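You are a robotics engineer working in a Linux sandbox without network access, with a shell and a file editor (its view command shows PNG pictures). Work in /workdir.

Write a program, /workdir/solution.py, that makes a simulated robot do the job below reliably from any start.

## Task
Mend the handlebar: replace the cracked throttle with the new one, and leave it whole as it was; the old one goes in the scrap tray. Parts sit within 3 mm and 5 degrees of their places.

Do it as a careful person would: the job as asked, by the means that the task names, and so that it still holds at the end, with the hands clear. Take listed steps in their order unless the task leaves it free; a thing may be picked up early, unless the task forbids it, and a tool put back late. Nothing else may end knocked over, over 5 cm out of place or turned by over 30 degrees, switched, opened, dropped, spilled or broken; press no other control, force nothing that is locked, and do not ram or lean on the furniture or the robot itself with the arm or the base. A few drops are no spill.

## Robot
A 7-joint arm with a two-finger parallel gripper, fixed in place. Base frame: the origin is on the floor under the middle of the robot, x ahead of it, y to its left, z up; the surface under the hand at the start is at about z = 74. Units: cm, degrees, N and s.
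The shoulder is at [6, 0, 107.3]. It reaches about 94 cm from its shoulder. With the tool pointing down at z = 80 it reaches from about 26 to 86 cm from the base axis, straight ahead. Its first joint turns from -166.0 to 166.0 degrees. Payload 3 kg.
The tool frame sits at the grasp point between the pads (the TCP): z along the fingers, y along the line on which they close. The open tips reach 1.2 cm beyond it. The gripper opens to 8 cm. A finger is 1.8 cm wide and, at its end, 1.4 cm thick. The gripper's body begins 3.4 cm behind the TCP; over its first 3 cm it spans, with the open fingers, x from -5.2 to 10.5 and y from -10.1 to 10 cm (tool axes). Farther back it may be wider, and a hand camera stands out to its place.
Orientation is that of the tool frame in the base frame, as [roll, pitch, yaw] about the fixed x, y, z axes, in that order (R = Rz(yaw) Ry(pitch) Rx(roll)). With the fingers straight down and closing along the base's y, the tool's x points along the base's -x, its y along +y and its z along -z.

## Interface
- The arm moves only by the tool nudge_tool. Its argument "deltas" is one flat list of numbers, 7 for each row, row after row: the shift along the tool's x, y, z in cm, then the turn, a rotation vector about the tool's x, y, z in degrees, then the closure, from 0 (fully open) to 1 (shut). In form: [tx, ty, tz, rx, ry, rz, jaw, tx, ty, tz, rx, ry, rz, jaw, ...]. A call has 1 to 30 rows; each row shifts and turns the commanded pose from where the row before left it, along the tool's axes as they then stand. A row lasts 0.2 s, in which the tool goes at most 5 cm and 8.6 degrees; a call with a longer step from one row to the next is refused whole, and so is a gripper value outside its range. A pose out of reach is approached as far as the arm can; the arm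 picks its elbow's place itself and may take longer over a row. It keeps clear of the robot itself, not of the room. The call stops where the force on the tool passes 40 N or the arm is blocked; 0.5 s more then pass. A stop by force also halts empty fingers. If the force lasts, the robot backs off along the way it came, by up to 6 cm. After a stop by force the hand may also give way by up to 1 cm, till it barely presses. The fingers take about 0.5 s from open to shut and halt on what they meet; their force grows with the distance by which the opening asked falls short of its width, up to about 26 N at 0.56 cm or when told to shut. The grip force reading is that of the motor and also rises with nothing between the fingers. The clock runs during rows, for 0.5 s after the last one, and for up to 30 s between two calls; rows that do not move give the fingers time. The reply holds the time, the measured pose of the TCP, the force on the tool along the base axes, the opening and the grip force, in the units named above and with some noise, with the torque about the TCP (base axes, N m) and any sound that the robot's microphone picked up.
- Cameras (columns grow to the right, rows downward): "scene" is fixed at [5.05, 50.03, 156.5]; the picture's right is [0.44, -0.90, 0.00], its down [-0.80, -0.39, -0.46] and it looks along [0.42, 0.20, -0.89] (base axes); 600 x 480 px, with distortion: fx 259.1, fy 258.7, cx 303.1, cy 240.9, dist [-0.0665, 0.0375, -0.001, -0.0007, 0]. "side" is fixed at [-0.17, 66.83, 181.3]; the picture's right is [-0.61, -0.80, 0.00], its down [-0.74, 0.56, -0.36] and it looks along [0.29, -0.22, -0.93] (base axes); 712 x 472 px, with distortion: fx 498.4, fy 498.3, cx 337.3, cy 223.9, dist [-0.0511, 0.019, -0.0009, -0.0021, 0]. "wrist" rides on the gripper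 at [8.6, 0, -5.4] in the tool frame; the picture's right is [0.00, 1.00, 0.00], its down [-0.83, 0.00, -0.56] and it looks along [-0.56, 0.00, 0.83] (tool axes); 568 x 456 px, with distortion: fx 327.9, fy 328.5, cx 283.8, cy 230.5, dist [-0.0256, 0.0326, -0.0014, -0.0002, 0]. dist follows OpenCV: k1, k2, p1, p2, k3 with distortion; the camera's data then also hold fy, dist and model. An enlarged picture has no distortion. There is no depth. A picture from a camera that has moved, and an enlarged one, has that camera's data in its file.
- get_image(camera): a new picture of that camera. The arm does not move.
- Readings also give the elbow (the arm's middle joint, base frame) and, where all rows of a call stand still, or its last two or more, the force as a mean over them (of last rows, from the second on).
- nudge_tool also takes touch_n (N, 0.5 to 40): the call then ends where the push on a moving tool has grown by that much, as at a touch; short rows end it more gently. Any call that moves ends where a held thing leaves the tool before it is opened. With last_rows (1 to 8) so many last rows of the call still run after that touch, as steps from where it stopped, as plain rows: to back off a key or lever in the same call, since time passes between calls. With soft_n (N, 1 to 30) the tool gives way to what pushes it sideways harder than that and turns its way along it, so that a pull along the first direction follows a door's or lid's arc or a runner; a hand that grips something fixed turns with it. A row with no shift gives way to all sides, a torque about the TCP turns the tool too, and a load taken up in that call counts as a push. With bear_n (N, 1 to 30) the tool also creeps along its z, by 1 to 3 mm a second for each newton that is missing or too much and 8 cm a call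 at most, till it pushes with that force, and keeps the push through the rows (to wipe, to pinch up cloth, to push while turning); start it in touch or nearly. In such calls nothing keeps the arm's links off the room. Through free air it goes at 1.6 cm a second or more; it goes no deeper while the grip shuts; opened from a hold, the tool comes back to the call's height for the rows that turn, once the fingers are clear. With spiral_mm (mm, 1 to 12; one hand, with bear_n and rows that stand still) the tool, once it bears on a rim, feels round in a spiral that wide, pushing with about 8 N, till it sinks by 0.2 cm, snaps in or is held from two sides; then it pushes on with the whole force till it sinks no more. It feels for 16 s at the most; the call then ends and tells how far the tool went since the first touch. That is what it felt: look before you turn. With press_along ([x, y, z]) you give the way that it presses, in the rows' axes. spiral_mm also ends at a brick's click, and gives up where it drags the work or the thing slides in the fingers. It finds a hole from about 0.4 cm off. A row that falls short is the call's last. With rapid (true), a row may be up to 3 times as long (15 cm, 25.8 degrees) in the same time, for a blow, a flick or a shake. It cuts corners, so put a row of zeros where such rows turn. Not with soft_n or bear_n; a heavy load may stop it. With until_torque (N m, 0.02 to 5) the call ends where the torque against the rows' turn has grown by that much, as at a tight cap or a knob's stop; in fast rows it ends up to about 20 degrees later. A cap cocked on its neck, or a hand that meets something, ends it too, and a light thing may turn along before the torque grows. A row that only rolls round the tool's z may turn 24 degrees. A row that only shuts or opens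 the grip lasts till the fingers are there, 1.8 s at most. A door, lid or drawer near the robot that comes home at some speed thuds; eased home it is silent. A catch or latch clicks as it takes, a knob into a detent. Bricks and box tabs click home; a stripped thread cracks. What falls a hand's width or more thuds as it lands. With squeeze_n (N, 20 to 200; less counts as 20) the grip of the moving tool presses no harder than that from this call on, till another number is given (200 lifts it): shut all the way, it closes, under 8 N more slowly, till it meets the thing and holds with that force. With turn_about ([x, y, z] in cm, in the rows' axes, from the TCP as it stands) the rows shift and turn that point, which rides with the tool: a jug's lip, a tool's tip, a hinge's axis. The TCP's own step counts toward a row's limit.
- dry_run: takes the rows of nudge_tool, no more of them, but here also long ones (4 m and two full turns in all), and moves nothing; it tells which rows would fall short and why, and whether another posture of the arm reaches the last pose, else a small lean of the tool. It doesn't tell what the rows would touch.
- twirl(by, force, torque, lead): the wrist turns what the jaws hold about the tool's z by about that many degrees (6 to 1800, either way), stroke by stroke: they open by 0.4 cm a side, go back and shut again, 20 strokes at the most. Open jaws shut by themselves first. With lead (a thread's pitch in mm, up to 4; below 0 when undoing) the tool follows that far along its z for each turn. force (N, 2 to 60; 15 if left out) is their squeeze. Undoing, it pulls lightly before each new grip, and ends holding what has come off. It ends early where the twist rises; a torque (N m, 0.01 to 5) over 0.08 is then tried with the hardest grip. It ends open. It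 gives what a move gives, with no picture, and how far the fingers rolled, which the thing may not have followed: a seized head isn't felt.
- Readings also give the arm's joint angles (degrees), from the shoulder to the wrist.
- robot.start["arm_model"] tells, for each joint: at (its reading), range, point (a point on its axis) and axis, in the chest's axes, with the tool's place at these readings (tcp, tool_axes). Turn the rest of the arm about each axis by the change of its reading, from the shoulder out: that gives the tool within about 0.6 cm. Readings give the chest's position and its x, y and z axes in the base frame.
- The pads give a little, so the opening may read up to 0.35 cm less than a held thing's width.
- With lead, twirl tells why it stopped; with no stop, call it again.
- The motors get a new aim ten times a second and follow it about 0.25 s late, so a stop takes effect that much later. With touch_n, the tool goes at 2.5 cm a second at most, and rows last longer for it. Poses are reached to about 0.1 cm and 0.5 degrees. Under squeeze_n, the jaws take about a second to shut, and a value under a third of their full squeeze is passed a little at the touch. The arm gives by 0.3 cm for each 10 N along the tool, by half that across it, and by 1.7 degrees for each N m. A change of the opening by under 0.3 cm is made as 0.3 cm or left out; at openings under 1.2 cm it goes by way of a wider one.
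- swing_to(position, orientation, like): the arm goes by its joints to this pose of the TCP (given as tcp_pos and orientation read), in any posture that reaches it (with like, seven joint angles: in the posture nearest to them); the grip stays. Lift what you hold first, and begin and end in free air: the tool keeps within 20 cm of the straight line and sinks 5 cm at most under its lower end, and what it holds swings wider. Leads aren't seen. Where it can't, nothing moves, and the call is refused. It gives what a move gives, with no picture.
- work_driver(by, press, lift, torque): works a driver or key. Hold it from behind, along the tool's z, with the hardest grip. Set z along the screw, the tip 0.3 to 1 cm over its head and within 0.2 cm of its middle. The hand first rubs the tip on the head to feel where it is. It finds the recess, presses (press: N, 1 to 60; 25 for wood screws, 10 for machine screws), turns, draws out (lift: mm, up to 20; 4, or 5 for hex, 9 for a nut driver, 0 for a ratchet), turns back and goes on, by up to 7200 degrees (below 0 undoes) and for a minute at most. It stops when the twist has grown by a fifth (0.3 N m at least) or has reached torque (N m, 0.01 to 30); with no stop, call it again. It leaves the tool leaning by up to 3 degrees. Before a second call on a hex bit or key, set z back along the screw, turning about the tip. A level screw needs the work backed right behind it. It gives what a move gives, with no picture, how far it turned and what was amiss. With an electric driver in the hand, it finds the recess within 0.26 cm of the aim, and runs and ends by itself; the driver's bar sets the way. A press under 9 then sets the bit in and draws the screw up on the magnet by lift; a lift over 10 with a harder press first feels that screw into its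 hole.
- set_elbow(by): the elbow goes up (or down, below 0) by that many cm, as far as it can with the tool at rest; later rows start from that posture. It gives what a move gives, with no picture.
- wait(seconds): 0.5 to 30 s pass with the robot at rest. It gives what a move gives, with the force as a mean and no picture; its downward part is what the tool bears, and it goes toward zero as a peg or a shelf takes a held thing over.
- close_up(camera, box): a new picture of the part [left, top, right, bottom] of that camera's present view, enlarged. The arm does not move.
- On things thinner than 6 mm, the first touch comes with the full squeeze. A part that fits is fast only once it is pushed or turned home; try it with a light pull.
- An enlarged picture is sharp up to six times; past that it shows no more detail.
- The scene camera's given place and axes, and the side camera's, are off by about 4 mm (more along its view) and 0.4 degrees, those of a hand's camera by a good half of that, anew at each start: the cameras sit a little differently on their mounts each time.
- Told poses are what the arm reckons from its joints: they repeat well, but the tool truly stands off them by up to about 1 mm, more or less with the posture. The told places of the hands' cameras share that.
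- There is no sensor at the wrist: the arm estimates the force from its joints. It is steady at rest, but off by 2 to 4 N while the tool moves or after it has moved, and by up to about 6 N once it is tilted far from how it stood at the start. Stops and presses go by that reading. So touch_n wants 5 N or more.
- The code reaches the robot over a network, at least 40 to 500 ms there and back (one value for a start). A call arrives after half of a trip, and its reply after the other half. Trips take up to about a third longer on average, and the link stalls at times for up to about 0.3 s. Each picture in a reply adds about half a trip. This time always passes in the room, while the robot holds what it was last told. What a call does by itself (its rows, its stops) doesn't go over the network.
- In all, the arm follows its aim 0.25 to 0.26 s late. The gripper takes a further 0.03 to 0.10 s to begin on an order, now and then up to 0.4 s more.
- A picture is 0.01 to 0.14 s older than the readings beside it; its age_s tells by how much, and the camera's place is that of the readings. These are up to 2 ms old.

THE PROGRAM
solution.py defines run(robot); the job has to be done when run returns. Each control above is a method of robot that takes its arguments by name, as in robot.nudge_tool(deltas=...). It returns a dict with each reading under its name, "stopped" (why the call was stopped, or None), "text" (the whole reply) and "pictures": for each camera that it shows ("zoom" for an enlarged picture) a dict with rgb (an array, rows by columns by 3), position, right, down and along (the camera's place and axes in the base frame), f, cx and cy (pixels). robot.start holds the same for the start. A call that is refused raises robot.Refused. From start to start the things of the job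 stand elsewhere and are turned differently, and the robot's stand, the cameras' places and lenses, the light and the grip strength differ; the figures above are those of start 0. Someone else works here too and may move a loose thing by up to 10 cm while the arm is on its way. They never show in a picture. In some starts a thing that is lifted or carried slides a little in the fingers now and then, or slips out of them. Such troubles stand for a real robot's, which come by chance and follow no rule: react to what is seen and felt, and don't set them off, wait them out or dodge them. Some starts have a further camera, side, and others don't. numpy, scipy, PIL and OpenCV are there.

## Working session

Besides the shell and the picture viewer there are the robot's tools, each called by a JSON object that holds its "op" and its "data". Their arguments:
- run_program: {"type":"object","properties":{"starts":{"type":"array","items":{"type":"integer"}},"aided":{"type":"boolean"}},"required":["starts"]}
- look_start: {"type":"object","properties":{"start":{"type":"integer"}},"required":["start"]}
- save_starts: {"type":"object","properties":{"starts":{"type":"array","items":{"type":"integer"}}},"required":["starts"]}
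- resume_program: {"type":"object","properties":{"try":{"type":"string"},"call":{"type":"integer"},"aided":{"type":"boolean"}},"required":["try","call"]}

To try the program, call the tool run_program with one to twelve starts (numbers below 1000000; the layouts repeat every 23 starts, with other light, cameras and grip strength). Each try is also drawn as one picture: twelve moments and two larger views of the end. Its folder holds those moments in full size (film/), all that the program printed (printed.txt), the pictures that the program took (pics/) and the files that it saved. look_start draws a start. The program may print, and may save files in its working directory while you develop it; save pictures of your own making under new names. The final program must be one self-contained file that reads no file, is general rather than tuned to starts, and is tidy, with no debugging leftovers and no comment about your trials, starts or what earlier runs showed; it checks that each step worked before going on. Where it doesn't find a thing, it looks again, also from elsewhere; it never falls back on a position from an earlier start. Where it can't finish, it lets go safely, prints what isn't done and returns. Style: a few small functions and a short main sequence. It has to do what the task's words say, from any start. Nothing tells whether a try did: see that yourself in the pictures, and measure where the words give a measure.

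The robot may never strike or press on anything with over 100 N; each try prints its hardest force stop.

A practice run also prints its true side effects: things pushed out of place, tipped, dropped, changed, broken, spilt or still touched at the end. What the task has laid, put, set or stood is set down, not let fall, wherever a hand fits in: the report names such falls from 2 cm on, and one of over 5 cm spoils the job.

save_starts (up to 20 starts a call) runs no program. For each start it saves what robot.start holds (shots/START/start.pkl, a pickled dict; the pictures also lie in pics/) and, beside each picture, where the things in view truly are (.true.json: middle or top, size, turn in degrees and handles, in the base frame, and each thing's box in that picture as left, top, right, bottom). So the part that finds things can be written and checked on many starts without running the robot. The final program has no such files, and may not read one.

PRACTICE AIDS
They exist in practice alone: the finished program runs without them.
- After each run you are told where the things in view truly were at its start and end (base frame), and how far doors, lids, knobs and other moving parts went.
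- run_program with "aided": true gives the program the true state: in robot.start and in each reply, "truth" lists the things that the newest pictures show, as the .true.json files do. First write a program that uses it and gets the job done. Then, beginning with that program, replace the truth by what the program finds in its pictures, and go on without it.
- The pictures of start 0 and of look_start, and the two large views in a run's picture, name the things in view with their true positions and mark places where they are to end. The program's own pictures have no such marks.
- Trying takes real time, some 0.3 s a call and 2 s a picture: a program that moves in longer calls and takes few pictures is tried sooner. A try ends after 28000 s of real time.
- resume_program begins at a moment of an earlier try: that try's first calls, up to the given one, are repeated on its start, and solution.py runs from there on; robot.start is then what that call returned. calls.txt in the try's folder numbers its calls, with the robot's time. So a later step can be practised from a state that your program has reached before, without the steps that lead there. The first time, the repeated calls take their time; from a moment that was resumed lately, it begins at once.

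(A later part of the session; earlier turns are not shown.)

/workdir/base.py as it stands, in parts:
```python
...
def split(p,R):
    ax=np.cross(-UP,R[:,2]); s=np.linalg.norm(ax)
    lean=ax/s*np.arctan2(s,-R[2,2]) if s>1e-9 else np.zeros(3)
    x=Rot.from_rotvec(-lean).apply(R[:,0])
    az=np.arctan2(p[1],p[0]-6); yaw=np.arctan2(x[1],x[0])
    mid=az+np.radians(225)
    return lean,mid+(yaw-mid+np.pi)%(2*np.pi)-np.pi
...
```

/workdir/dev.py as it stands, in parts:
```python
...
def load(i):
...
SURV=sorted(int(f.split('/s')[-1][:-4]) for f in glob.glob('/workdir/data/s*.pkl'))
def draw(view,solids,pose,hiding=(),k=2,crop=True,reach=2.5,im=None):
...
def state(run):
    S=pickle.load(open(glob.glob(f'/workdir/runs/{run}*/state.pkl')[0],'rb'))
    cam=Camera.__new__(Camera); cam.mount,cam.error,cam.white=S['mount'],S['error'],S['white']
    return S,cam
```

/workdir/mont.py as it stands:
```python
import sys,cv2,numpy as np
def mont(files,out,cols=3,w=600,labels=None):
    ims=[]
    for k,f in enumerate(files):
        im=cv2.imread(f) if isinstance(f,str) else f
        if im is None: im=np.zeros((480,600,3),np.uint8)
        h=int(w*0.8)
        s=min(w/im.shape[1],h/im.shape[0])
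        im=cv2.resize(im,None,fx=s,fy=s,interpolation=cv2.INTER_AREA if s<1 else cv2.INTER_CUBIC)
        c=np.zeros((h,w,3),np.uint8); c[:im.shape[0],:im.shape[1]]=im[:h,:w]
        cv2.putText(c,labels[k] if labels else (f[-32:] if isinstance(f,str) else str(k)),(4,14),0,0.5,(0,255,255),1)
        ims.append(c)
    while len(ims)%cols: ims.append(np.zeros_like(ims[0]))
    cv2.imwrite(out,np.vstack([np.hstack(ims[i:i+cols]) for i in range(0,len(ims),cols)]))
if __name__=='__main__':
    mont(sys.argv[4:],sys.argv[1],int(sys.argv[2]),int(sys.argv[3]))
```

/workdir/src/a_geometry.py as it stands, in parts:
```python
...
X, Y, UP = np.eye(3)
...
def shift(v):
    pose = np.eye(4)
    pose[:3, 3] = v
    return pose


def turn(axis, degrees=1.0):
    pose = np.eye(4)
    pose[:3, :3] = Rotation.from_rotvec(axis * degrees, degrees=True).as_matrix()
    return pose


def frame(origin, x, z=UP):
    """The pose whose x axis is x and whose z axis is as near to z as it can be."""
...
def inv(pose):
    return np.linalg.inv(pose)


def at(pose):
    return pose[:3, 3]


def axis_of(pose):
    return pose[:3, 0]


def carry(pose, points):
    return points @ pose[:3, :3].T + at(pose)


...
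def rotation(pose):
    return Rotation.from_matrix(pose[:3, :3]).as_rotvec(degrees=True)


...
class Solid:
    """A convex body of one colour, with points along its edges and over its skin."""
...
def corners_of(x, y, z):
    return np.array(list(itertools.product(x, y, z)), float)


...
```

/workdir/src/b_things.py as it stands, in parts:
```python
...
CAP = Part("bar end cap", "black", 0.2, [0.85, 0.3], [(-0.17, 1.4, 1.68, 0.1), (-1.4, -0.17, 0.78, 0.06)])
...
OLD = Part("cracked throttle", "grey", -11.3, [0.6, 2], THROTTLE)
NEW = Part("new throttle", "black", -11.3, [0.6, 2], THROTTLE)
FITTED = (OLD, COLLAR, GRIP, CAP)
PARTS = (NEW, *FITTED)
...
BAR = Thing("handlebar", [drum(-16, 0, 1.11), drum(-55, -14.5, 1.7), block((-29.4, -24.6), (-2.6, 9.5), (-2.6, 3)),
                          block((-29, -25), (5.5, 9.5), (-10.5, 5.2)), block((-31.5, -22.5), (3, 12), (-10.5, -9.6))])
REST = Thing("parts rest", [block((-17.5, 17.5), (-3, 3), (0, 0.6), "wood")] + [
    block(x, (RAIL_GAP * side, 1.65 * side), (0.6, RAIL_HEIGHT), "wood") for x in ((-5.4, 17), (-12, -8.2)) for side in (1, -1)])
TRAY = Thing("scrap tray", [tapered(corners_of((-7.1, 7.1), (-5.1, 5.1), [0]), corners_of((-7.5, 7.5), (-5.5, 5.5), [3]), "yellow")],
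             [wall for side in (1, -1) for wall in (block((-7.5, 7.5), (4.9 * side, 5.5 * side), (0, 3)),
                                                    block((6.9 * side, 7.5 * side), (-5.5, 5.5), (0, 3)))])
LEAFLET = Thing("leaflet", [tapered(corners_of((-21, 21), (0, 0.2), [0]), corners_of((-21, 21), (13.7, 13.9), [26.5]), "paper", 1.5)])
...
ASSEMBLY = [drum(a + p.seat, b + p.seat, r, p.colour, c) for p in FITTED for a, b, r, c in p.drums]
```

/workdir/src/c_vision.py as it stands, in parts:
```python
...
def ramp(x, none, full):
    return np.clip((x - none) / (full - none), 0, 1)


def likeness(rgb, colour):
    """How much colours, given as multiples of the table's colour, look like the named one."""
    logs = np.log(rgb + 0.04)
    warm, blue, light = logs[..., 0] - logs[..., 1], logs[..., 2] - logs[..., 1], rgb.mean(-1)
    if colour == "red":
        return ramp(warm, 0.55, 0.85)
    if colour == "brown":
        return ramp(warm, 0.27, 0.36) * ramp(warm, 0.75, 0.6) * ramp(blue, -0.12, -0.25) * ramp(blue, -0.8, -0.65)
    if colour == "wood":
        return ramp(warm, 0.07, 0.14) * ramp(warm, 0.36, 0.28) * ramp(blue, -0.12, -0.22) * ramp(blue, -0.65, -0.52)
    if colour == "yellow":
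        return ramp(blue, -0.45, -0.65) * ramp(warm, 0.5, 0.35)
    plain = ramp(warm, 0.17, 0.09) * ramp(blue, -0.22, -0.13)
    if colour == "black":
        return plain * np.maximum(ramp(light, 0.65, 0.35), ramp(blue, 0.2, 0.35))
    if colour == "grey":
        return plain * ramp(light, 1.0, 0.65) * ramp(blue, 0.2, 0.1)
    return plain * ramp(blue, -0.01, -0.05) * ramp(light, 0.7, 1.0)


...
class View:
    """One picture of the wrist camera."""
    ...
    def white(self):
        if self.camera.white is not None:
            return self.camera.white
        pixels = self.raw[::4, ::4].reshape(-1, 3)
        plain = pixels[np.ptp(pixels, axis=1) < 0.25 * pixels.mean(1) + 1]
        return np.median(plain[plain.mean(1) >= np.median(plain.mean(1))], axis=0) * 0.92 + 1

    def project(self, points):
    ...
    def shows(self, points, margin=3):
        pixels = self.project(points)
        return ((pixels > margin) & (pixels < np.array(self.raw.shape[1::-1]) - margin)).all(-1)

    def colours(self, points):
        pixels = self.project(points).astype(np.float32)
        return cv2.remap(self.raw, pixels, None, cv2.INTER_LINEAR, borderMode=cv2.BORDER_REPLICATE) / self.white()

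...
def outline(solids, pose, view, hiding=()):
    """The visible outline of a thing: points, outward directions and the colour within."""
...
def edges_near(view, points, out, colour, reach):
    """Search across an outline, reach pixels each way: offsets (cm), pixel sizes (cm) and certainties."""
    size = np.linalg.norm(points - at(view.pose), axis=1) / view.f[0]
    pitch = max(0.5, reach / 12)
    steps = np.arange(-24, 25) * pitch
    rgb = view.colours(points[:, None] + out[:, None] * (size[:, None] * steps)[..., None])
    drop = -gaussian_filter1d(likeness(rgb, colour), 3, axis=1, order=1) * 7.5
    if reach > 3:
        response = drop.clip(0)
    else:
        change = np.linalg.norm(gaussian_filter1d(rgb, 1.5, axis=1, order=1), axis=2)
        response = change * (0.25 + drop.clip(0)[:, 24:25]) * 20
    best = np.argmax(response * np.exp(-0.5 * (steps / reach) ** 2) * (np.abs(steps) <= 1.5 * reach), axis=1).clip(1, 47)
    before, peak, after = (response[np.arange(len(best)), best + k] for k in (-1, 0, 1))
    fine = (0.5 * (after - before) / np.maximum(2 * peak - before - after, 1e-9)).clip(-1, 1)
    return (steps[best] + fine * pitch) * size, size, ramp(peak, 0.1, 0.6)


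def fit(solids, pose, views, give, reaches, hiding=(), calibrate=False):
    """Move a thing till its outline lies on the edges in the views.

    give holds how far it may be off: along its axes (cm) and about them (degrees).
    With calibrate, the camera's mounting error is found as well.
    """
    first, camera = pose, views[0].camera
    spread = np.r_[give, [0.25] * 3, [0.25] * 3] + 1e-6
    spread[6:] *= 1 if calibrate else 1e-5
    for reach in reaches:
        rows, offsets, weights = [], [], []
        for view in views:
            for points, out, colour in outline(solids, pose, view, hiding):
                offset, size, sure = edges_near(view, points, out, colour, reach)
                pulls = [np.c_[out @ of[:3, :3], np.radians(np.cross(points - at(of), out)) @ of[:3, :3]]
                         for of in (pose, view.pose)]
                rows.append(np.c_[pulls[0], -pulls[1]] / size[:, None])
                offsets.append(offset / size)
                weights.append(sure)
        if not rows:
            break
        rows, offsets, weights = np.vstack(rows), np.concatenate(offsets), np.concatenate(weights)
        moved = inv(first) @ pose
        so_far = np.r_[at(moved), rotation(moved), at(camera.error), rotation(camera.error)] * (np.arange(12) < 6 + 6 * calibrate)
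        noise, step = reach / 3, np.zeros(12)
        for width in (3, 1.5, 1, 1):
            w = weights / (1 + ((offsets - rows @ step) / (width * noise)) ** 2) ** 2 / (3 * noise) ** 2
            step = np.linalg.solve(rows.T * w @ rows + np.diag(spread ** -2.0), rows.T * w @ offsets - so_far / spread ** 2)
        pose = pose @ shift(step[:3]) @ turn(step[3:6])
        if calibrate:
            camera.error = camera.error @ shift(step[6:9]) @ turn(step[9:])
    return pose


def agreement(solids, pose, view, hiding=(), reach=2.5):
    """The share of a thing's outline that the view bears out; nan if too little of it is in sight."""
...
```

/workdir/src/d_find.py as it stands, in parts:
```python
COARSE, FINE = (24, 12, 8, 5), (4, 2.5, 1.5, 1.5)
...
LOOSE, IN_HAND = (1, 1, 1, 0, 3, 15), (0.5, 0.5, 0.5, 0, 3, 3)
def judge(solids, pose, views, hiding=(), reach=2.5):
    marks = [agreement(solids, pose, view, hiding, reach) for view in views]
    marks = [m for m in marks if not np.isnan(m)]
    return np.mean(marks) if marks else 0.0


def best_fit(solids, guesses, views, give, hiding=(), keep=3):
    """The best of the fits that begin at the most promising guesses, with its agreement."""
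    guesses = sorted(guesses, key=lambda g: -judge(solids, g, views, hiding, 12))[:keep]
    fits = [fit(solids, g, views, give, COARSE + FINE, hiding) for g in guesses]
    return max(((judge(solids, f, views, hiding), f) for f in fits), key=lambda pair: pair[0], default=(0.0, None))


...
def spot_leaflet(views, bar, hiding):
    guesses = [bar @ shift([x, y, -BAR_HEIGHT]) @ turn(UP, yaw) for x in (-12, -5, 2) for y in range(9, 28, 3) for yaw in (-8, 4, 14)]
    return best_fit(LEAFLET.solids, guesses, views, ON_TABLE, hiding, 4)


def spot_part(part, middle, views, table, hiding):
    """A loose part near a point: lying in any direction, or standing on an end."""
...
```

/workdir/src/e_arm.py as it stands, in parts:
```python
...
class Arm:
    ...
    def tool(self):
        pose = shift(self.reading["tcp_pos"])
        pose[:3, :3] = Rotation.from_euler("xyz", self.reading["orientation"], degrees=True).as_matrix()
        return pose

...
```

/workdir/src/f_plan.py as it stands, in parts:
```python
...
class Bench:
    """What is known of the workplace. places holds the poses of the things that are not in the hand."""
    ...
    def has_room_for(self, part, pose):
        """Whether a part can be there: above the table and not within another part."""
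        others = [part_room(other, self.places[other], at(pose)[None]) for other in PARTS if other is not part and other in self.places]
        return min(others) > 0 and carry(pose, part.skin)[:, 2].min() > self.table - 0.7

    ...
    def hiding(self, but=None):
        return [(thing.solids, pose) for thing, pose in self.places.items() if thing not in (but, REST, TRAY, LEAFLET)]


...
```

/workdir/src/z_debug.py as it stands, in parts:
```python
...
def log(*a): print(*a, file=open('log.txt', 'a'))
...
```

```bash
cd /workdir && cat >> dev.py <<'E'
def runviews(run):
    S,cam=state(run); d=glob.glob(f'/workdir/runs/{run}*')[0]
    files=sorted(glob.glob(d+'/pics/*_wrist.png'))[1:]
    assert len(files)==len(S['pics']),(len(files),len(S['pics']))
    V={n:View({**p,'rgb':cv2.imread(f)[:,:,::-1]},cam,o) for f,(n,p,o) in zip(files,S['pics'])}
    T={t.name:t for t in (*PARTS,BAR,REST,TRAY,LEAFLET)}
    b=Bench(S['places']['handlebar']); b.places={T[k]:v for k,v in S['places'].items()}
    return V,b,cam
def norm(v): return np.clip(v.raw[:,:,::-1]/v.white()[::-1]*140,0,255).astype(np.uint8)
E
export OMP_NUM_THREADS=1; cat > t8.py <<'E'
from dev import *
V,b,cam=runviews('026_start4'); ks=list(V); print(ks)
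E
python3 t8.py; grep -n -B3 'held bar end cap' runs/026_start4/log.txt | grep '#' | cut -c1-50;  sed -n '/^survey/,$p' runs/026_start4/log.txt | cut -c1-44 | tr '\n' ' '; sed -n 1,22p runs/026_start4/log.txt | cut -c1-130
```

```text
[3, 5, 7, 9, 11, 13, 15, 17, 19, 22, 28, 34, 37, 43, 49, 52, 58, 64, 67, 73, 79, 82, 88, 90, 99, 102, 108, 116, 119, 127, 136, 139, 145, 151, 154, 156, 158, 160, 162, 164, 166, 168, 170, 172, 174, 176, 178, 180, 182, 184, 186, 188, 190, 192, 194, 196, 198, 200, 202, 204, 206, 208, 210, 212, 214, 216, 218, 220, 222, 224, 226, 228, 230]
24-  #27 44s tcp [12.64 -4.92  0.35] err [-0.06  0
192-  #144 244s tcp [ 3.76 -0.07  0.22] err [ 0.01
survey cracked throttle   #153 259s tcp [-14.02 -11.95  24.12] err [   #155 260s tcp [  1.94 -16.41  22.49] err [   #157 264s tcp [ 6.8  -8.05 19.33] err [-0. find_part cracked throttle    #159 285s tcp [-27.89 -15.91   4.64] err [   #161 289s tcp [-30.55 -19.88   4.25] err [   #163 294s tcp [-27.78 -15.88   4.28] err [   #165 297s tcp [-30.6  -19.94   4.05] err [   #167 302s tcp [-59.49 -30.19   4.3 ] err [   #169 306s tcp [-62.48 -33.79   3.89] err [     seen cracked throttle [-29.77 -15.96  -7   #171 311s tcp [-5.1  -6.37 17.68] err [-0.   #173 315s tcp [ 3.35  2.04 17.64] err [-0. find_part cracked throttle    #175 329s tcp [  6.39 -27.45   4.99] err [   #177 333s tcp [  3.51 -31.32   4.74] err [   #179 338s tcp [-37.17 -36.62   6.08] err [   #181 341s tcp [-39.93 -40.55   5.91] err [   #183 346s tcp [-26.61 -16.15   5.41] err [   #185 350s tcp [-29.35 -20.18   5.17] err [     seen cracked throttle [-29.77 -15.96  -7   #187 355s tcp [ 19.95 -13.34  17.57] err [   #189 357s tcp [ 25.86 -11.06  17.62] err [ find_part cracked throttle    #191 364s tcp [-19.82  -3.28   6.16] err [   #193 367s tcp [-22.57  -7.39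   5.97] err [   #195 372s tcp [-27.04 -15.88   5.23] err [   #197 376s tcp [-30.01 -19.73   4.92] err [   #199 381s tcp [-3.86 -2.61  5.26] err [ 0.   #201 384s tcp [-6.88 -6.44  4.89] err [-0.     seen cracked throttle [-29.77 -15.96  -7   #203 388s tcp [-30.14 -16.47  17.6 ] err [   #205 392s tcp [-21.6   -7.9   17.66] err [ find_part cracked throttle    #207 405s tcp [-27.06 -16.     4.84] err [   #209 408s tcp [-29.82 -19.82   4.61] err [   #211 413s tcp [-27.04 -15.9    5.02] err [   #213 417s tcp [-29.84 -19.85   4.68] err [   #215 422s tcp [-57.39 -44.26   4.02] err [   #217 425s tcp [-60.16 -48.12   3.73] err [     seen cracked throttle [-29.77 -15.96  -7   #219 430s tcp [ -5.1  -33.44  17.93] err [   #221 434s tcp [  3.21 -24.88  17.72] err [ find_part cracked throttle    #223 448s tcp [-33.63  -2.14  11.68] err [   #225 450s tcp [-25.27  -1.95   9.98] err [   #227 454s tcp [-26.02 -14.16   6.09] err [   #229 458s tcp [-28.68 -18.01   5.71] err [     seen cracked throttle [-29.79 -15.96  -8     bar [ 49.53 -58.87  84.16] [-0.71 -0.7   first_survey
find_bar
  #1 1s tcp [ 41.87 -16.07 112.03] err [-0.02 -0.03  0.03] F [ 1.  1. -1.] op 8.0 q [ -1.  69. -23.]  
  #2 2s tcp [ 44.05   0.07 111.99] err [ 0.05  0.07 -0.01] F [0. 1. 1.] op 8.0 q [ 6. 70. -6.]  
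  #4 5s tcp [ 30.37 -29.26 111.85] err [-0.06 -0.15 -0.15] F [ 1. -1.  0.] op 8.0 q [-4. 70.  4.]  
  #6 8s tcp [-14.23 -12.    24.02] err [-0.23  0.    0.02] F [-1. -0.  1.] op 8.0 q [ 1. 66.  2.]  
  #8 9s tcp [  2.03 -16.45  22.63] err [0.05 0.07 0.06] F [-0.  2. -0.] op 8.0 q [  0.  88. -14.]  
  #10 13s tcp [ 6.87 -8.07 19.25] err [-0.01 -0.05 -0.08] F [-0.  0. -1.] op 8.0 q [   1.   65. -106.]  
measure_bar
  #12 18s tcp [-3.35 -0.02 11.12] err [ 0.08 -0.    0.03] F [-0. -0. -1.] op 8.0 q [ -1.  63. -95.]  
  #14 20s tcp [-4.77  1.3  11.28] err [-0.06  0.04  0.04] F [-2.  0.  1.] op 8.0 q [  -8.   59. -135.]  
  #16 24s tcp [-1.56 -4.56  9.47] err [-0.05 -0.03  0.04] F [-2. -1.  1.] op 8.0 q [ 25.  39. -73.]  
  #18 26s tcp [-5.94 -6.38  9.36] err [ 0.08  0.   -0.07] F [-1. -0. -0.] op 8.0 q [ 16.  21. -15.]  
    bar [ 49.53 -58.87  84.16] [-0.71 -0.7  -0.  ] cam [ 0.01 -0.4  -0.37] [0.17 0.   0.01] [('parts rest', '[ -2.53  -8.43 -10.52
pick_up bar end cap 
  #20 31s tcp [-6.   -6.43  9.89] err [-0.06  0.01 -0.01] F [-1. -0. -1.] op 5.0 q [ 16.  21. -16.]  ['mean force: [0.63, 0.97, -1
  #21 35s tcp [ 1.   -1.72  7.42] err [-0.05  0.04  0.05] F [-3. -1. -0.] op 5.0 q [   1.   33. -101.]  
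check_part bar end cap
    seen bar end cap [0.15 0.07 0.02] ax[1. 0. 0.] score 0.98 truth err [ 0.03  0.14 -0.32]
  #23 36s tcp [ 0.97 -1.07  4.92] err [-0.03 -0.03 -0.06] F [-2. -2. -1.] op 5.0 q [   1.   30. -101.]  
  #24 39s tcp [1.   0.02 0.26] err [ 0.    0.02 -0.05] F [-2. -2. -2.] op 5.0 q [   0.   28. -101.] {'touch_n': 8} 
  #25 40s tcp [ 0.99 -0.02  0.24] err [-0.01 -0.01 -0.07] F [-1.  0. -0.] op 3.23 q [   1.   28. -101.]  ['mean force: [1.16, 1.17
```

```bash
cd /workdir && export OMP_NUM_THREADS=1; cat > t8.py <<'E'
from dev import *
V,b,cam=runviews('026_start4')
def lk(v,c): return cv2.cvtColor((likeness(v.raw/v.white(),c)*255).astype(np.uint8),cv2.COLOR_GRAY2BGR)
v=V[145]; p=v.tool@shift([-.64,-.02,.17])@frame(np.zeros(3),X,-UP)
ims=[draw(v,CAP.solids,p,b.hiding(CAP)),lk(v,'black'),draw(V[154],OLD.solids,b.places[OLD]),draw(V[160],OLD.solids,b.places[OLD]),lk(V[160],'grey'),draw(V[162],OLD.solids,b.places[OLD]),norm(V[154]),lk(V[154],'grey'),norm(V[168])]
mont(ims,'pics/f1.png',3,520)
E
python3 t8.py
```

```text
(no output)
```

View /workdir/pics/f1.png

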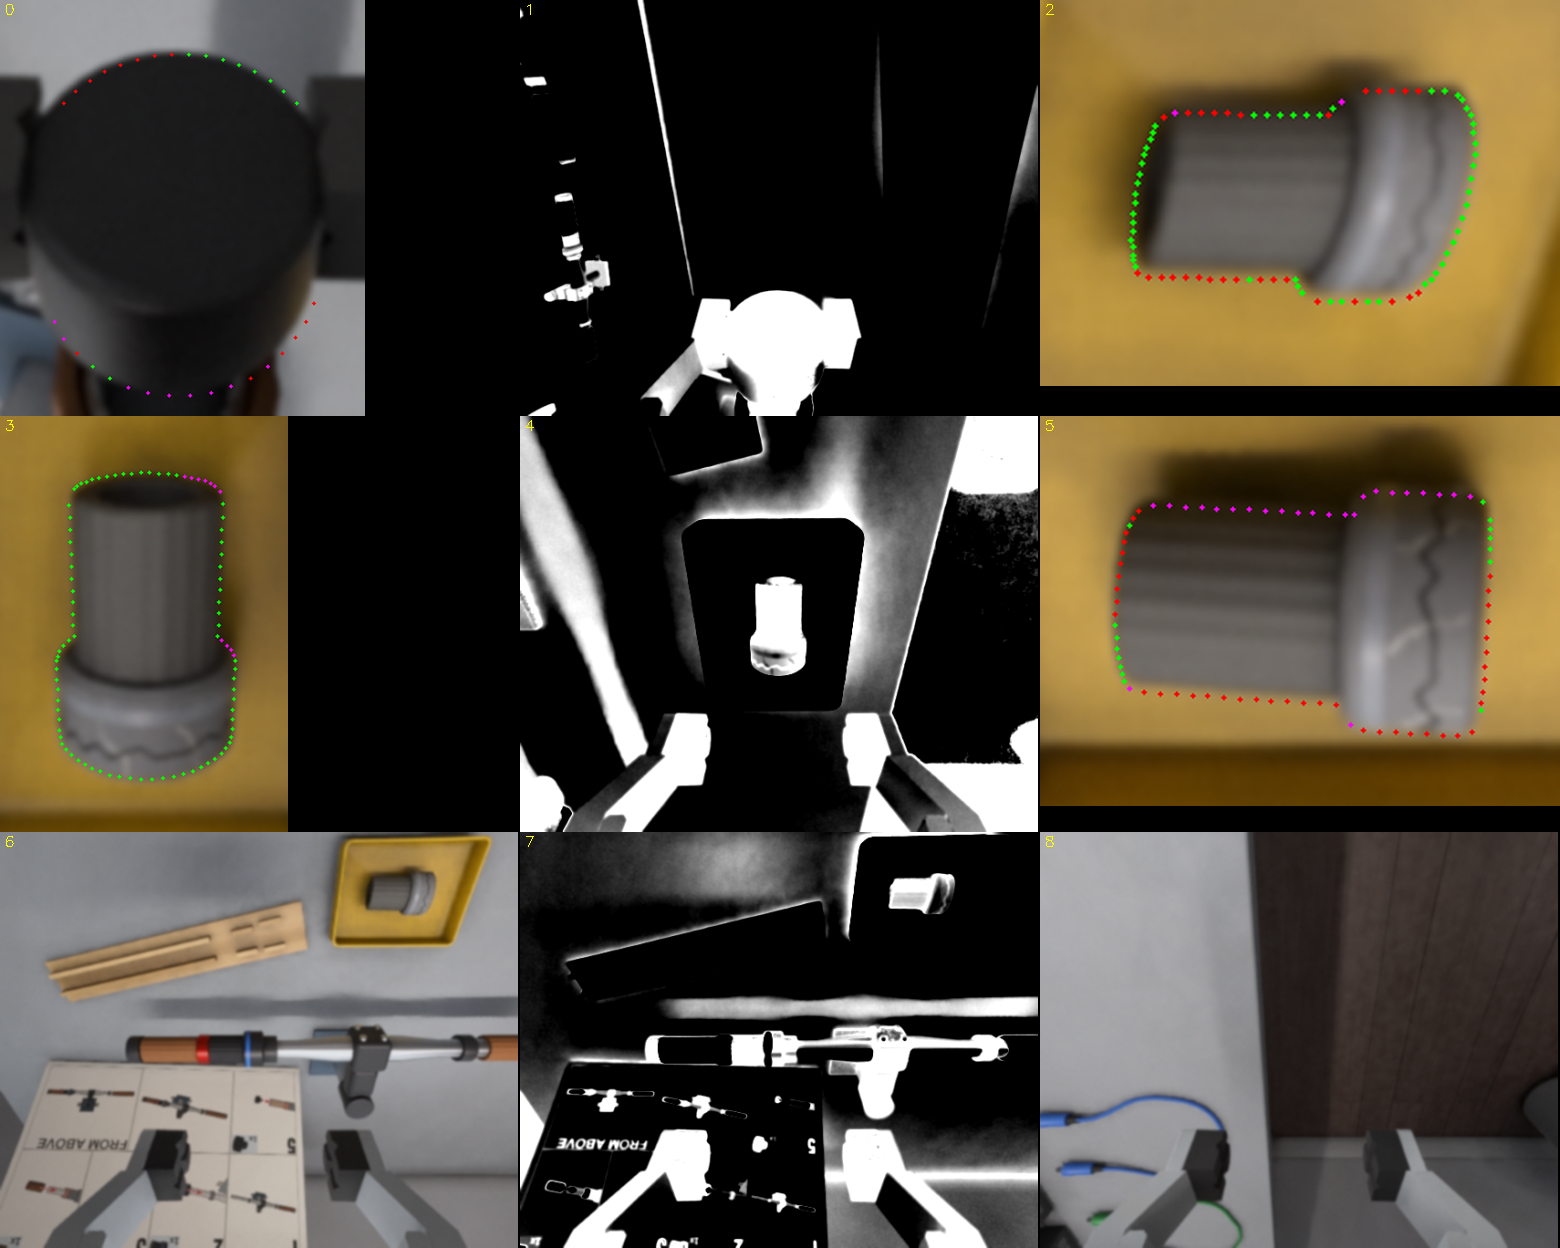

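```bash
cd /workdir && export OMP_NUM_THREADS=1; cat > t8.py <<'E'
from dev import *
V,b,cam=runviews('026_start4')
close=[V[160],V[162]]; h=b.hiding(OLD)
t=time.time(); s,p=spot_part(OLD,at(b.places[OLD]),close,b.table,h); print(s,at(inv(b.bar)@p),axis_of(inv(b.bar)@p),b.has_room_for(OLD,p),time.time()-t)
s,p=best_fit(OLD.solids,[b.places[OLD]],close,LOOSE,h); print(s,at(inv(b.bar)@p),axis_of(inv(b.bar)@p),b.has_room_for(OLD,p),[agreement(OLD.solids,p,v,h) for v in close])
for r in sorted(glob.glob('runs/02[346]*')):
    r=r[5:]; V,b,cam=runviews(r); ks=list(V)
    L=open(f'runs/{r}/log.txt').read().split('measure_bar')[0].strip().split('\n'); n=int(L[-1].split()[0][1:])+1
    vs=[V[k] for k in (n-4,n-2,n)]
    s,p=spot_leaflet(vs,b.bar,b.hiding()); 
    pts=carry(p,np.array([[x,13.7*t,26.5*t] for x in np.linspace(-18,18,19) for t in np.linspace(.1,.5,9)])); v=vs[0]; c=v.colours(pts[v.shows(pts)][None])[0]; c=np.percentile(c,70,axis=0); lg=np.log(c+.04)
    print(r,'%.2f'%s,at(inv(b.bar)@p),axis_of(inv(b.bar)@p),LEAFLET in b.places,'warm %.2f blue %.2f light %.2f'%(lg[0]-lg[1],lg[2]-lg[1],c.mean()),cam.white)
E
python3 t8.py
```

```text
0.4342692447009424 [-29.74 -15.98  -7.88] [ 1.   -0.01 -0.05] True 1.4421305656433105
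0.5223297626806025 [-29.77 -15.98  -7.97] [ 0.99 -0.01 -0.12] True [np.float64(0.6986035526330242), np.float64(0.34605597272818084)]
023_start18 0.82 [ -0.95  17.82 -10.48] [ 0.99 -0.15  0.  ] True warm 0.05 blue -0.06 light 1.16 [130.12 148.29 163.02]
024_start0 0.97 [  2.82  11.59 -10.48] [0.99 0.11 0.  ] True warm 0.06 blue -0.07 light 1.33 [107.85 116.01 126.5 ]
024_start1 0.98 [ -6.42  20.1  -10.5 ] [ 1.   -0.02 -0.  ] True warm 0.08 blue -0.06 light 1.41 [119.28 127.95 121.9 ]
024_start2 0.95 [ -4.11  21.84 -10.51] [ 1.   -0.01 -0.  ] True warm 0.05 blue -0.07 light 1.28 [136.85 136.49 132.64]
024_start3 0.92 [  8.35  10.69 -10.49] [0.98 0.22 0.  ] True warm 0.05 blue -0.06 light 1.28 [135.1  140.91 148.45]
024_start4 0.91 [  0.35  10.52 -10.49] [ 1.   -0.04  0.  ] True warm 0.06 blue -0.06 light 1.30 [159.11 148.82 143.54]
024_start5 0.97 [-14.76  18.61 -10.48] [ 1.   -0.01  0.  ] True warm 0.05 blue -0.08 light 1.02 [168.91 180.15 186.86]
026_start4 0.89 [  0.35  10.55 -10.51] [ 1.   -0.04 -0.  ] True warm 0.06 blue -0.05 light 1.31 [158.6  148.49 142.43]
026_start6 1.00 [-17.61  16.18 -10.51] [1.   0.01 0.  ] True warm 0.06 blue -0.05 light 1.43 [132.1  140.64 144.43]
026_start7 0.98 [  1.19  15.68 -10.49] [ 1.   -0.03 -0.  ] True warm 0.06 blue -0.07 light 1.36 [101.85 105.74 109.76]
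026_start8 0.95 [ -3.34  18.54 -10.5 ] [ 1.   -0.05 -0.  ] True warm 0.04 blue -0.07 light 1.36 [155.75 158.61 156.27]
```

```bash
cd /workdir && export OMP_NUM_THREADS=1; cat > t8.py <<'E'
from dev import *
ims=[]
def st(c):
    lg=np.log(c+.04); return 'w%s b%s l%s'%tuple(np.percentile(x,[5,25,50,75,95]) for x in (lg[:,0]-lg[:,1],lg[:,2]-lg[:,1],c.mean(1)))
for r in ['026_start4','026_start6','026_start7','026_start8','024_start1','024_start3','024_start5','024_start0']:
    V,b,cam=runviews(r); L=open(f'runs/{r}/log.txt').read().split('\n')
    k=[i for i,l in enumerate(L) if l.startswith('check_part cracked')][1]; n=int(L[k-1].split()[0][1:])+1
    v=V[n]; h=b.hiding(OLD); 
    for P in FITTED[1:]+(NEW,): h=[x for x in h if x[0] is not P.solids]
    p=fit(OLD.solids,b.places[OLD],[v],LOOSE,COARSE+FINE,h)
    I=[];O=[]
    for P,out,col in outline(OLD.solids,p,v,h): I.append(v.colours((P-out*.2)[None])[0]); O.append(v.colours((P+out*.2)[None])[0])
    print(r,'%.2f'%agreement(OLD.solids,p,v,h),'in',st(np.vstack(I))); print('         out',st(np.vstack(O)))
    ims.append(draw(v,OLD.solids,p,h))
mont(ims,'pics/f1.png',4,380)
E
python3 t8.py
```

```text
026_start4 0.68 in w[0.02 0.04 0.07 0.1  0.18] b[-0.3  -0.14 -0.08 -0.02  0.01] l[0.21 0.26 0.37 0.53 0.75]
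         out w[0.23 0.24 0.25 0.26 0.34] b[-1.9  -1.22 -0.94 -0.84 -0.75] l[0.26 0.44 0.64 0.74 0.83]
026_start6 0.69 in w[0.02 0.04 0.07 0.13 0.2 ] b[-0.38 -0.18 -0.07 -0.01  0.02] l[0.1  0.17 0.36 0.6  0.69]
         out w[0.21 0.22 0.23 0.29 0.39] b[-1.91 -1.43 -0.72 -0.62 -0.55] l[0.19 0.3  0.4  0.69 0.88]
026_start7 0.81 in w[0.02 0.04 0.05 0.07 0.14] b[-0.26 -0.1  -0.07 -0.03  0.  ] l[0.18 0.28 0.46 0.57 0.66]
         out w[0.25 0.26 0.27 0.27 0.3 ] b[-1.71 -1.48 -1.36 -1.29 -1.21] l[0.34 0.4  0.42 0.51 0.6 ]
026_start8 0.81 in w[0.01 0.02 0.03 0.04 0.06] b[-0.09 -0.06 -0.04 -0.03 -0.01] l[0.37 0.55 0.75 0.88 0.94]
         out w[0.18 0.19 0.2  0.21 0.24] b[-0.9  -0.78 -0.72 -0.67 -0.52] l[0.23 0.37 0.84 1.04 1.09]
024_start1 0.54 in w[-0.01  0.02  0.04  0.07  0.23] b[-0.78 -0.15 -0.07 -0.02  0.02] l[0.11 0.31 0.37 0.47 0.56]
         out w[0.21 0.24 0.25 0.27 0.29] b[-1.48 -1.3  -1.18 -1.03 -0.72] l[0.22 0.29 0.44 0.69 0.85]
024_start3 0.68 in w[0.01 0.03 0.06 0.13 0.18] b[-0.35 -0.2  -0.07 -0.02  0.02] l[0.14 0.21 0.41 0.68 0.86]
         out w[0.21 0.22 0.22 0.28 0.37] b[-1.8  -1.48 -0.77 -0.64 -0.57] l[0.22 0.33 0.45 0.75 1.  ]
024_start5 0.47 in w[0.02 0.04 0.07 0.23 0.25] b[-0.81 -0.72 -0.11 -0.05 -0.02] l[0.34 0.45 0.49 0.58 0.65]
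         out w[0.21 0.22 0.23 0.24 0.25] b[-1.16 -0.89 -0.8  -0.76 -0.72] l[0.3  0.43 0.57 0.68 0.7 ]
024_start0 0.71 in w[0.01 0.03 0.06 0.11 0.2 ] b[-0.38 -0.15 -0.06 -0.02  0.01] l[0.14 0.21 0.4  0.66 0.75]
         out w[0.22 0.22 0.24 0.29 0.37] b[-1.87 -1.49 -0.75 -0.59 -0.53] l[0.23 0.34 0.47 0.75 0.96]
```

View /workdir/pics/f1.png

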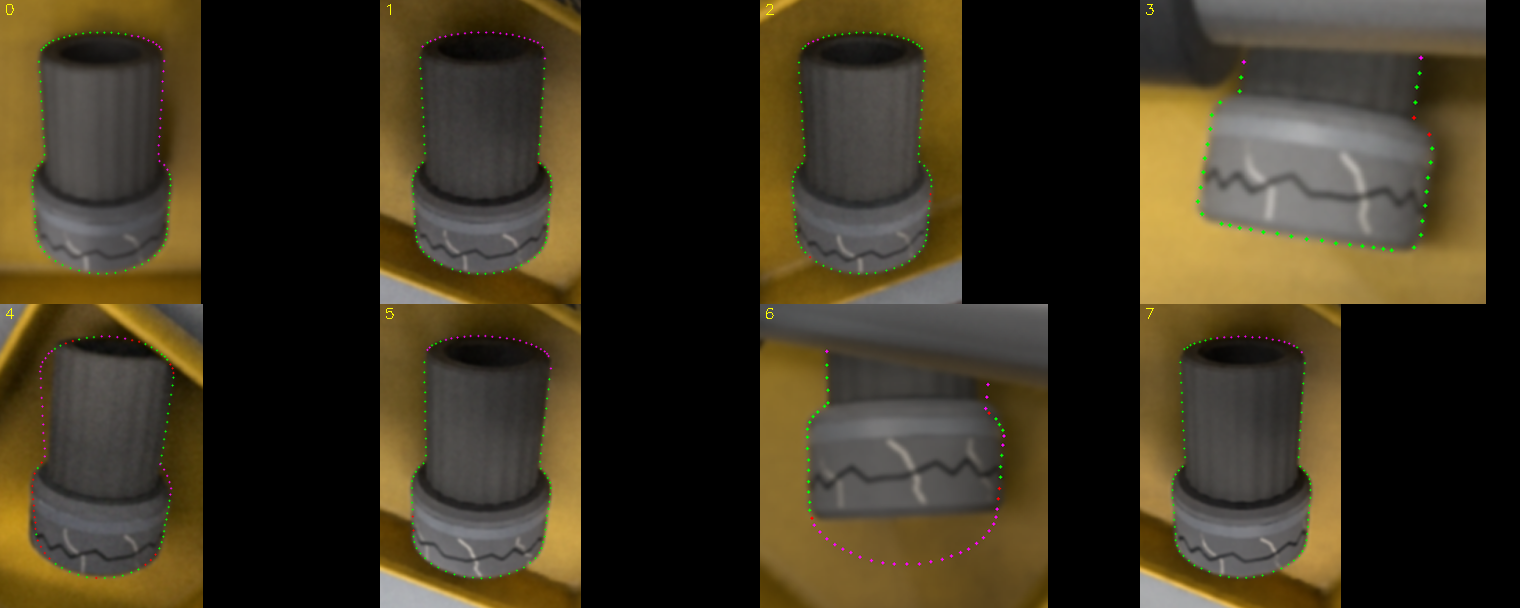

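```bash
cd /workdir && export OMP_NUM_THREADS=1; cat > t8.py <<'E'
from dev import *
ims=[]
for r,n in [('026_start4',9),('026_start6',None),('024_start2',None),('023_start18',None)]:
    V,b,cam=runviews(r); v=V[n or list(V)[5]]
    k=5; im=cv2.resize(np.clip(norm(v).astype(float)*1.5,0,255).astype(np.uint8),None,fx=k,fy=k,interpolation=cv2.INTER_CUBIC)
    for P in corners_of((-.9,.9),(4,5.4),(-1.1,1.2)):
        q=v.project(carry(v.tool,P)); cv2.circle(im,tuple(((q+.5)*k-.5).round().astype(int).tolist()),3,(0,255,0),-1)
    c=v.project(carry(v.tool,np.array([0,4.7,0])))*k; x,y=c.astype(int); ims.append(im[y-300:y+300,x-350:x+400])
mont(ims,'pics/f1.png',2,700)
E
python3 t8.py
```

```text
(no output)
```

View /workdir/pics/f1.png

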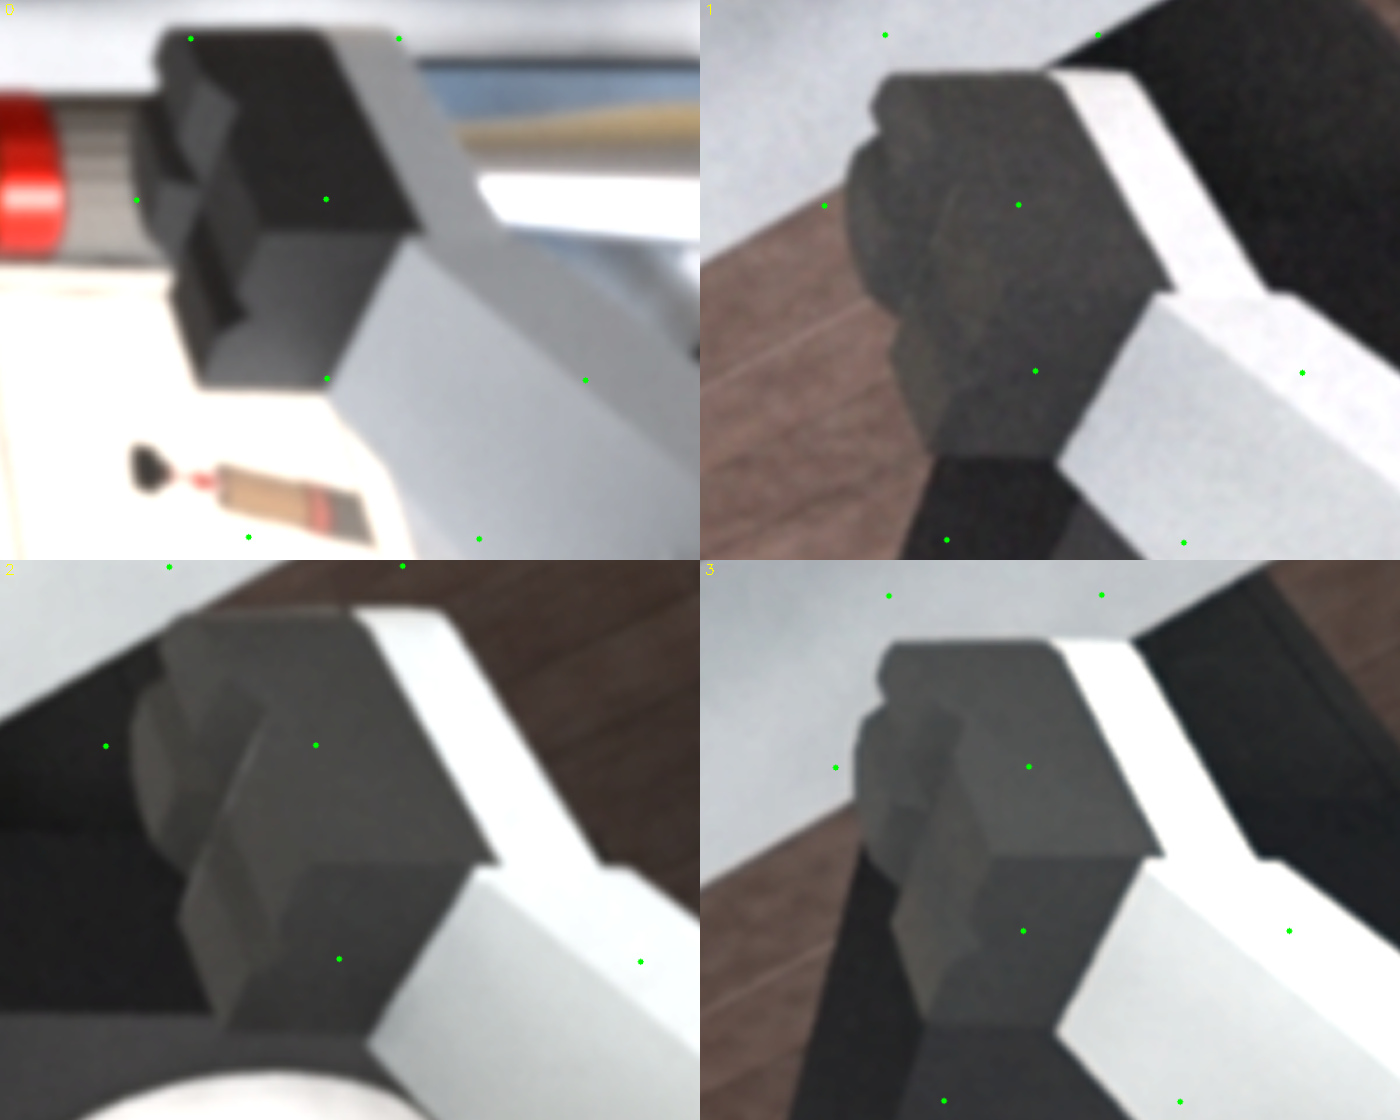

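```bash
cd /workdir && export OMP_NUM_THREADS=1; python3 - <<'E'
def sub(f,a,b):
    s=open(f).read(); assert s.count(a)==1,(f,a,s.count(a)); open(f,'w').write(s.replace(a,b))
f='src/c_vision.py'
sub(f,'''hiding=(), calibrate=False):
    """Move a thing till its outline lies on the edges in the views.

    give holds how far it may be off: along its axes (cm) and about them (degrees).
    With calibrate, the camera's mounting error is found as well.
    """
    first, camera = pose, views[0].camera
    spread = np.r_[give, [0.25] * 3, [0.25] * 3] + 1e-6
    spread[6:] *= 1 if calibrate else 1e-5
''','''hiding=(), camera_give=(0, 0)):
    """Move a thing till its outline lies on the edges in the views.

    give holds how far it may be off: along its axes (cm) and about them (degrees).
    With camera_give (cm, degrees), the camera's mounting error is found as well.
    """
    camera = views[0].camera
    first, first_error = pose, camera.error
    spread = np.r_[give, np.repeat(camera_give, 3)] + 1e-6
''')
sub(f,'''        moved = inv(first) @ pose
        so_far = np.r_[at(moved), rotation(moved), at(camera.error), rotation(camera.error)] * (np.arange(12) < 6 + 6 * calibrate)
''','''        so_far = np.concatenate([[*at(m), *rotation(m)] for m in (inv(first) @ pose, inv(first_error) @ camera.error)])
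''')
sub(f,'''        if calibrate:
            camera.error = camera.error @ shift(step[6:9]) @ turn(step[9:])
''','''        camera.error = camera.error @ shift(step[6:9]) @ turn(step[9:])
''')
sub(f,'''        response = change * (0.25 + drop.clip(0)[:, 24:25]) * 20
''','''        response = change * (0.25 + drop.clip(0)[:, 24:25]) * 18 / (0.3 + rgb.mean((1, 2))[:, None])
''')
sub(f,'''    plain = ramp(warm, 0.17, 0.09) * ramp(blue, -0.22, -0.13)
''','''    if colour == "grey":
        return ramp(warm, 0.24, 0.14) * ramp(blue, -0.5, -0.25) * ramp(blue, 0.2, 0.1) * ramp(light, 1.0, 0.65)
    plain = ramp(warm, 0.17, 0.09) * ramp(blue, -0.22, -0.13)
''')
sub(f,'''    if colour == "grey":
        return plain * ramp(light, 1.0, 0.65) * ramp(blue, 0.2, 0.1)
''','')
E
cat > t9.py <<'E'
from dev import *
import copy,sys
from scipy.optimize import least_squares
D={}
for i in SURV:
    V,T,bar,cam=load(i); 
    close=[v for k,v in V.items() if not k.startswith('over') and np.linalg.norm(at(v.told)-at(bar))<35]
    cam.error=np.eye(4); b=fit(ASSEMBLY,bar,close,(2,2,2,0,5,5),(12,8,5)+FINE,camera_give=(.25,.25)); e0=cam.error
    cam.error=np.eye(4); fit(ASSEMBLY,bar,close,(.03,.03,.03,0,.3,.3),(12,8,5)+FINE,camera_give=(.25,.25)); e1=cam.error
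    own=[copy.copy(v) for v in V.values()]
    for v in own: v.told,v.fingers=cam.mount,[]
    D[i]=(own,cam,e0,e1,close,bar)
pickle.dump(0,open('/tmp/x','wb'))
print(list(V))
def pads(p): return [Solid(corners_of((-p[0],p[0]),(s*(4+p[1]),s*(4+p[2])),(p[3],p[4])),'black',.2) for s in (1,-1)]
# fit box parameters with the truth-based camera errors
p=np.array([.88,0.03,1.0,-.75,1.05])
for reach in (8,5,3,2,2):
    A=[];B=[]
    for i,(own,cam,e0,e1,_,_) in D.items():
        cam.error=e1
        for v in own[::2]:
            for P,out,col in outline(pads(p),np.eye(4),v):
                off,size,sure=edges_near(v,P,out,col,reach)
                sy=np.sign(P[:,1]); J=np.c_[out[:,0]*np.sign(P[:,0])*(abs(abs(P[:,0])-p[0])<1e-6),out[:,1]*sy*(abs(abs(P[:,1])-4-p[1])<1e-6),out[:,1]*sy*(abs(abs(P[:,1])-4-p[2])<1e-6),out[:,2]*(abs(P[:,2]-p[3])<1e-6),out[:,2]*(abs(P[:,2]-p[4])<1e-6)]
                A.append(J*sure[:,None]); B.append(off*sure)
    A=np.vstack(A);B=np.concatenate(B); p=p+np.linalg.solve(A.T@A+np.eye(5)*1,A.T@B); print(p)
R=[]
for i,(own,cam,e0,e1,close,bar) in D.items():
    cam.error=np.eye(4); fit(pads(p),np.eye(4),own,np.zeros(6),COARSE[1:]+FINE,camera_give=(.3,.1)); e2=cam.error; s=judge(pads(p),np.eye(4),own)
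    b=fit(ASSEMBLY,bar,close,(2,2,2,0,5,5),(12,8,5)+FINE,camera_give=(.03,.25))
    print(i,'free',at(e0),'truth',at(e1),'pads',at(e2),'%.2f'%s,'bar err',at(inv(bar)@b),rotation(cam.error)); R.append([at(e0)-at(e1),at(e2)-at(e1),at(e2),at(inv(bar)@b)])
R=np.array(R); print(R.mean(0),R.std(0))
mont([draw(D[i][0][2],pads(p),np.eye(4),k=3) for i in SURV[:4]],'pics/f1.png',2,760)
E
python3 t9.py
```

```text
['sweep50', 'sweep0', 'sweep-50', 'over1', 'over2', 'over3', 'bar1', 'bar2', 'bar3', 'bar4', 'bar5']
[ 0.8   0.02  0.95 -0.56  0.96]
[ 0.79  0.01  0.97 -0.54  0.96]
[ 0.83 -0.02  0.96 -0.58  0.95]
[ 0.84 -0.02  0.94 -0.58  0.94]
[ 0.85 -0.03  0.94 -0.59  0.94]
0 free [ 0.   -0.05 -0.03] truth [-0.03 -0.02 -0.03] pads [ 0.02  0.09 -0.06] 0.71 bar err [ 0.06 -0.03  0.01] [ 0.33 -0.02  0.08]
1 free [0.04 0.1  0.37] truth [0.03 0.15 0.35] pads [0.05 0.18 0.27] 0.71 bar err [ 0.08  0.   -0.01] [ 0.09 -0.09  0.04]
2 free [ 0.18 -0.12  0.68] truth [ 0.21 -0.13  0.63] pads [ 0.07 -0.07  0.67] 0.74 bar err [-0.12  0.03  0.04] [0.13 0.32 0.21]
3 free [ 0.14  0.1  -0.01] truth [ 0.13  0.16 -0.07] pads [ 0.14  0.25 -0.06] 0.71 bar err [-0.07 -0.04 -0.06] [0.34 0.05 0.15]
4 free [ 0.13 -0.22 -0.59] truth [ 0.09 -0.19 -0.6 ] pads [ 0.14 -0.04 -0.59] 0.69 bar err [ 0.01 -0.09  0.  ] [ 0.5  -0.03  0.03]
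5 free [ 0.15  0.09 -0.24] truth [ 0.17  0.15 -0.28] pads [ 0.17  0.15 -0.27] 0.71 bar err [ 0.02  0.1  -0.06] [ 0.12 -0.01 -0.09]
6 free [-0.23  0.1  -0.1 ] truth [-0.26  0.11 -0.11] pads [-0.33  0.19 -0.07] 0.70 bar err [-0.04 -0.05 -0.01] [ 0.16  0.18 -0.04]
7 free [-0.29 -0.07 -0.18] truth [-0.29 -0.08 -0.16] pads [-0.29 -0.08 -0.15] 0.69 bar err [0.04 0.01 0.01] [ 0.1  -0.05 -0.04]
8 free [-0.19  0.03 -0.59] truth [-0.17  0.   -0.62] pads [-0.23  0.09 -0.63] 0.70 bar err [-0.09  0.05  0.07] [0.23 0.1  0.03]
9 free [0.09 0.21 0.07] truth [0.12 0.16 0.01] pads [0.01 0.22 0.13] 0.71 bar err [-0.22 -0.05 -0.  ] [0.12 0.34 0.13]
14 free [-0.11  0.05 -0.31] truth [-0.1   0.04 -0.32] pads [-0.15  0.13 -0.28] 0.70 bar err [-0.08 -0.    0.04] [0.33 0.24 0.2 ]
16 free [-0.08 -0.09 -0.53] truth [-0.05 -0.04 -0.59] pads [-0.11 -0.02 -0.68] 0.67 bar err [-0.02  0.06 -0.01] [0.21 0.1  0.01]
17 free [0.25 0.31 0.07] truth [ 0.27  0.35 -0.03] pads [0.19 0.36 0.03] 0.70 bar err [-0.15  0.14 -0.05] [0.1  0.23 0.17]
21 free [0.04 0.05 0.23] truth [-0.    0.11  0.19] pads [0.03 0.12 0.19] 0.70 bar err [ 0.01 -0.07 -0.09] [ 0.25  0.03 -0.07]
22 free [-0.23 -0.13 -0.29] truth [-0.26 -0.15 -0.29] pads [-0.32 -0.15 -0.26] 0.69 bar err [-0.06 -0.04  0.01] [-0.02  0.18 -0.04]
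[[ 0.   -0.01  0.03]
 [-0.03  0.05  0.01]
 [-0.04  0.09 -0.12]
 [-0.04  0.   -0.01]] [[0.03 0.04 0.03]
 [0.05 0.05 0.05]
 [0.18 0.14 0.35]
 [0.08 0.06 0.04]]
```

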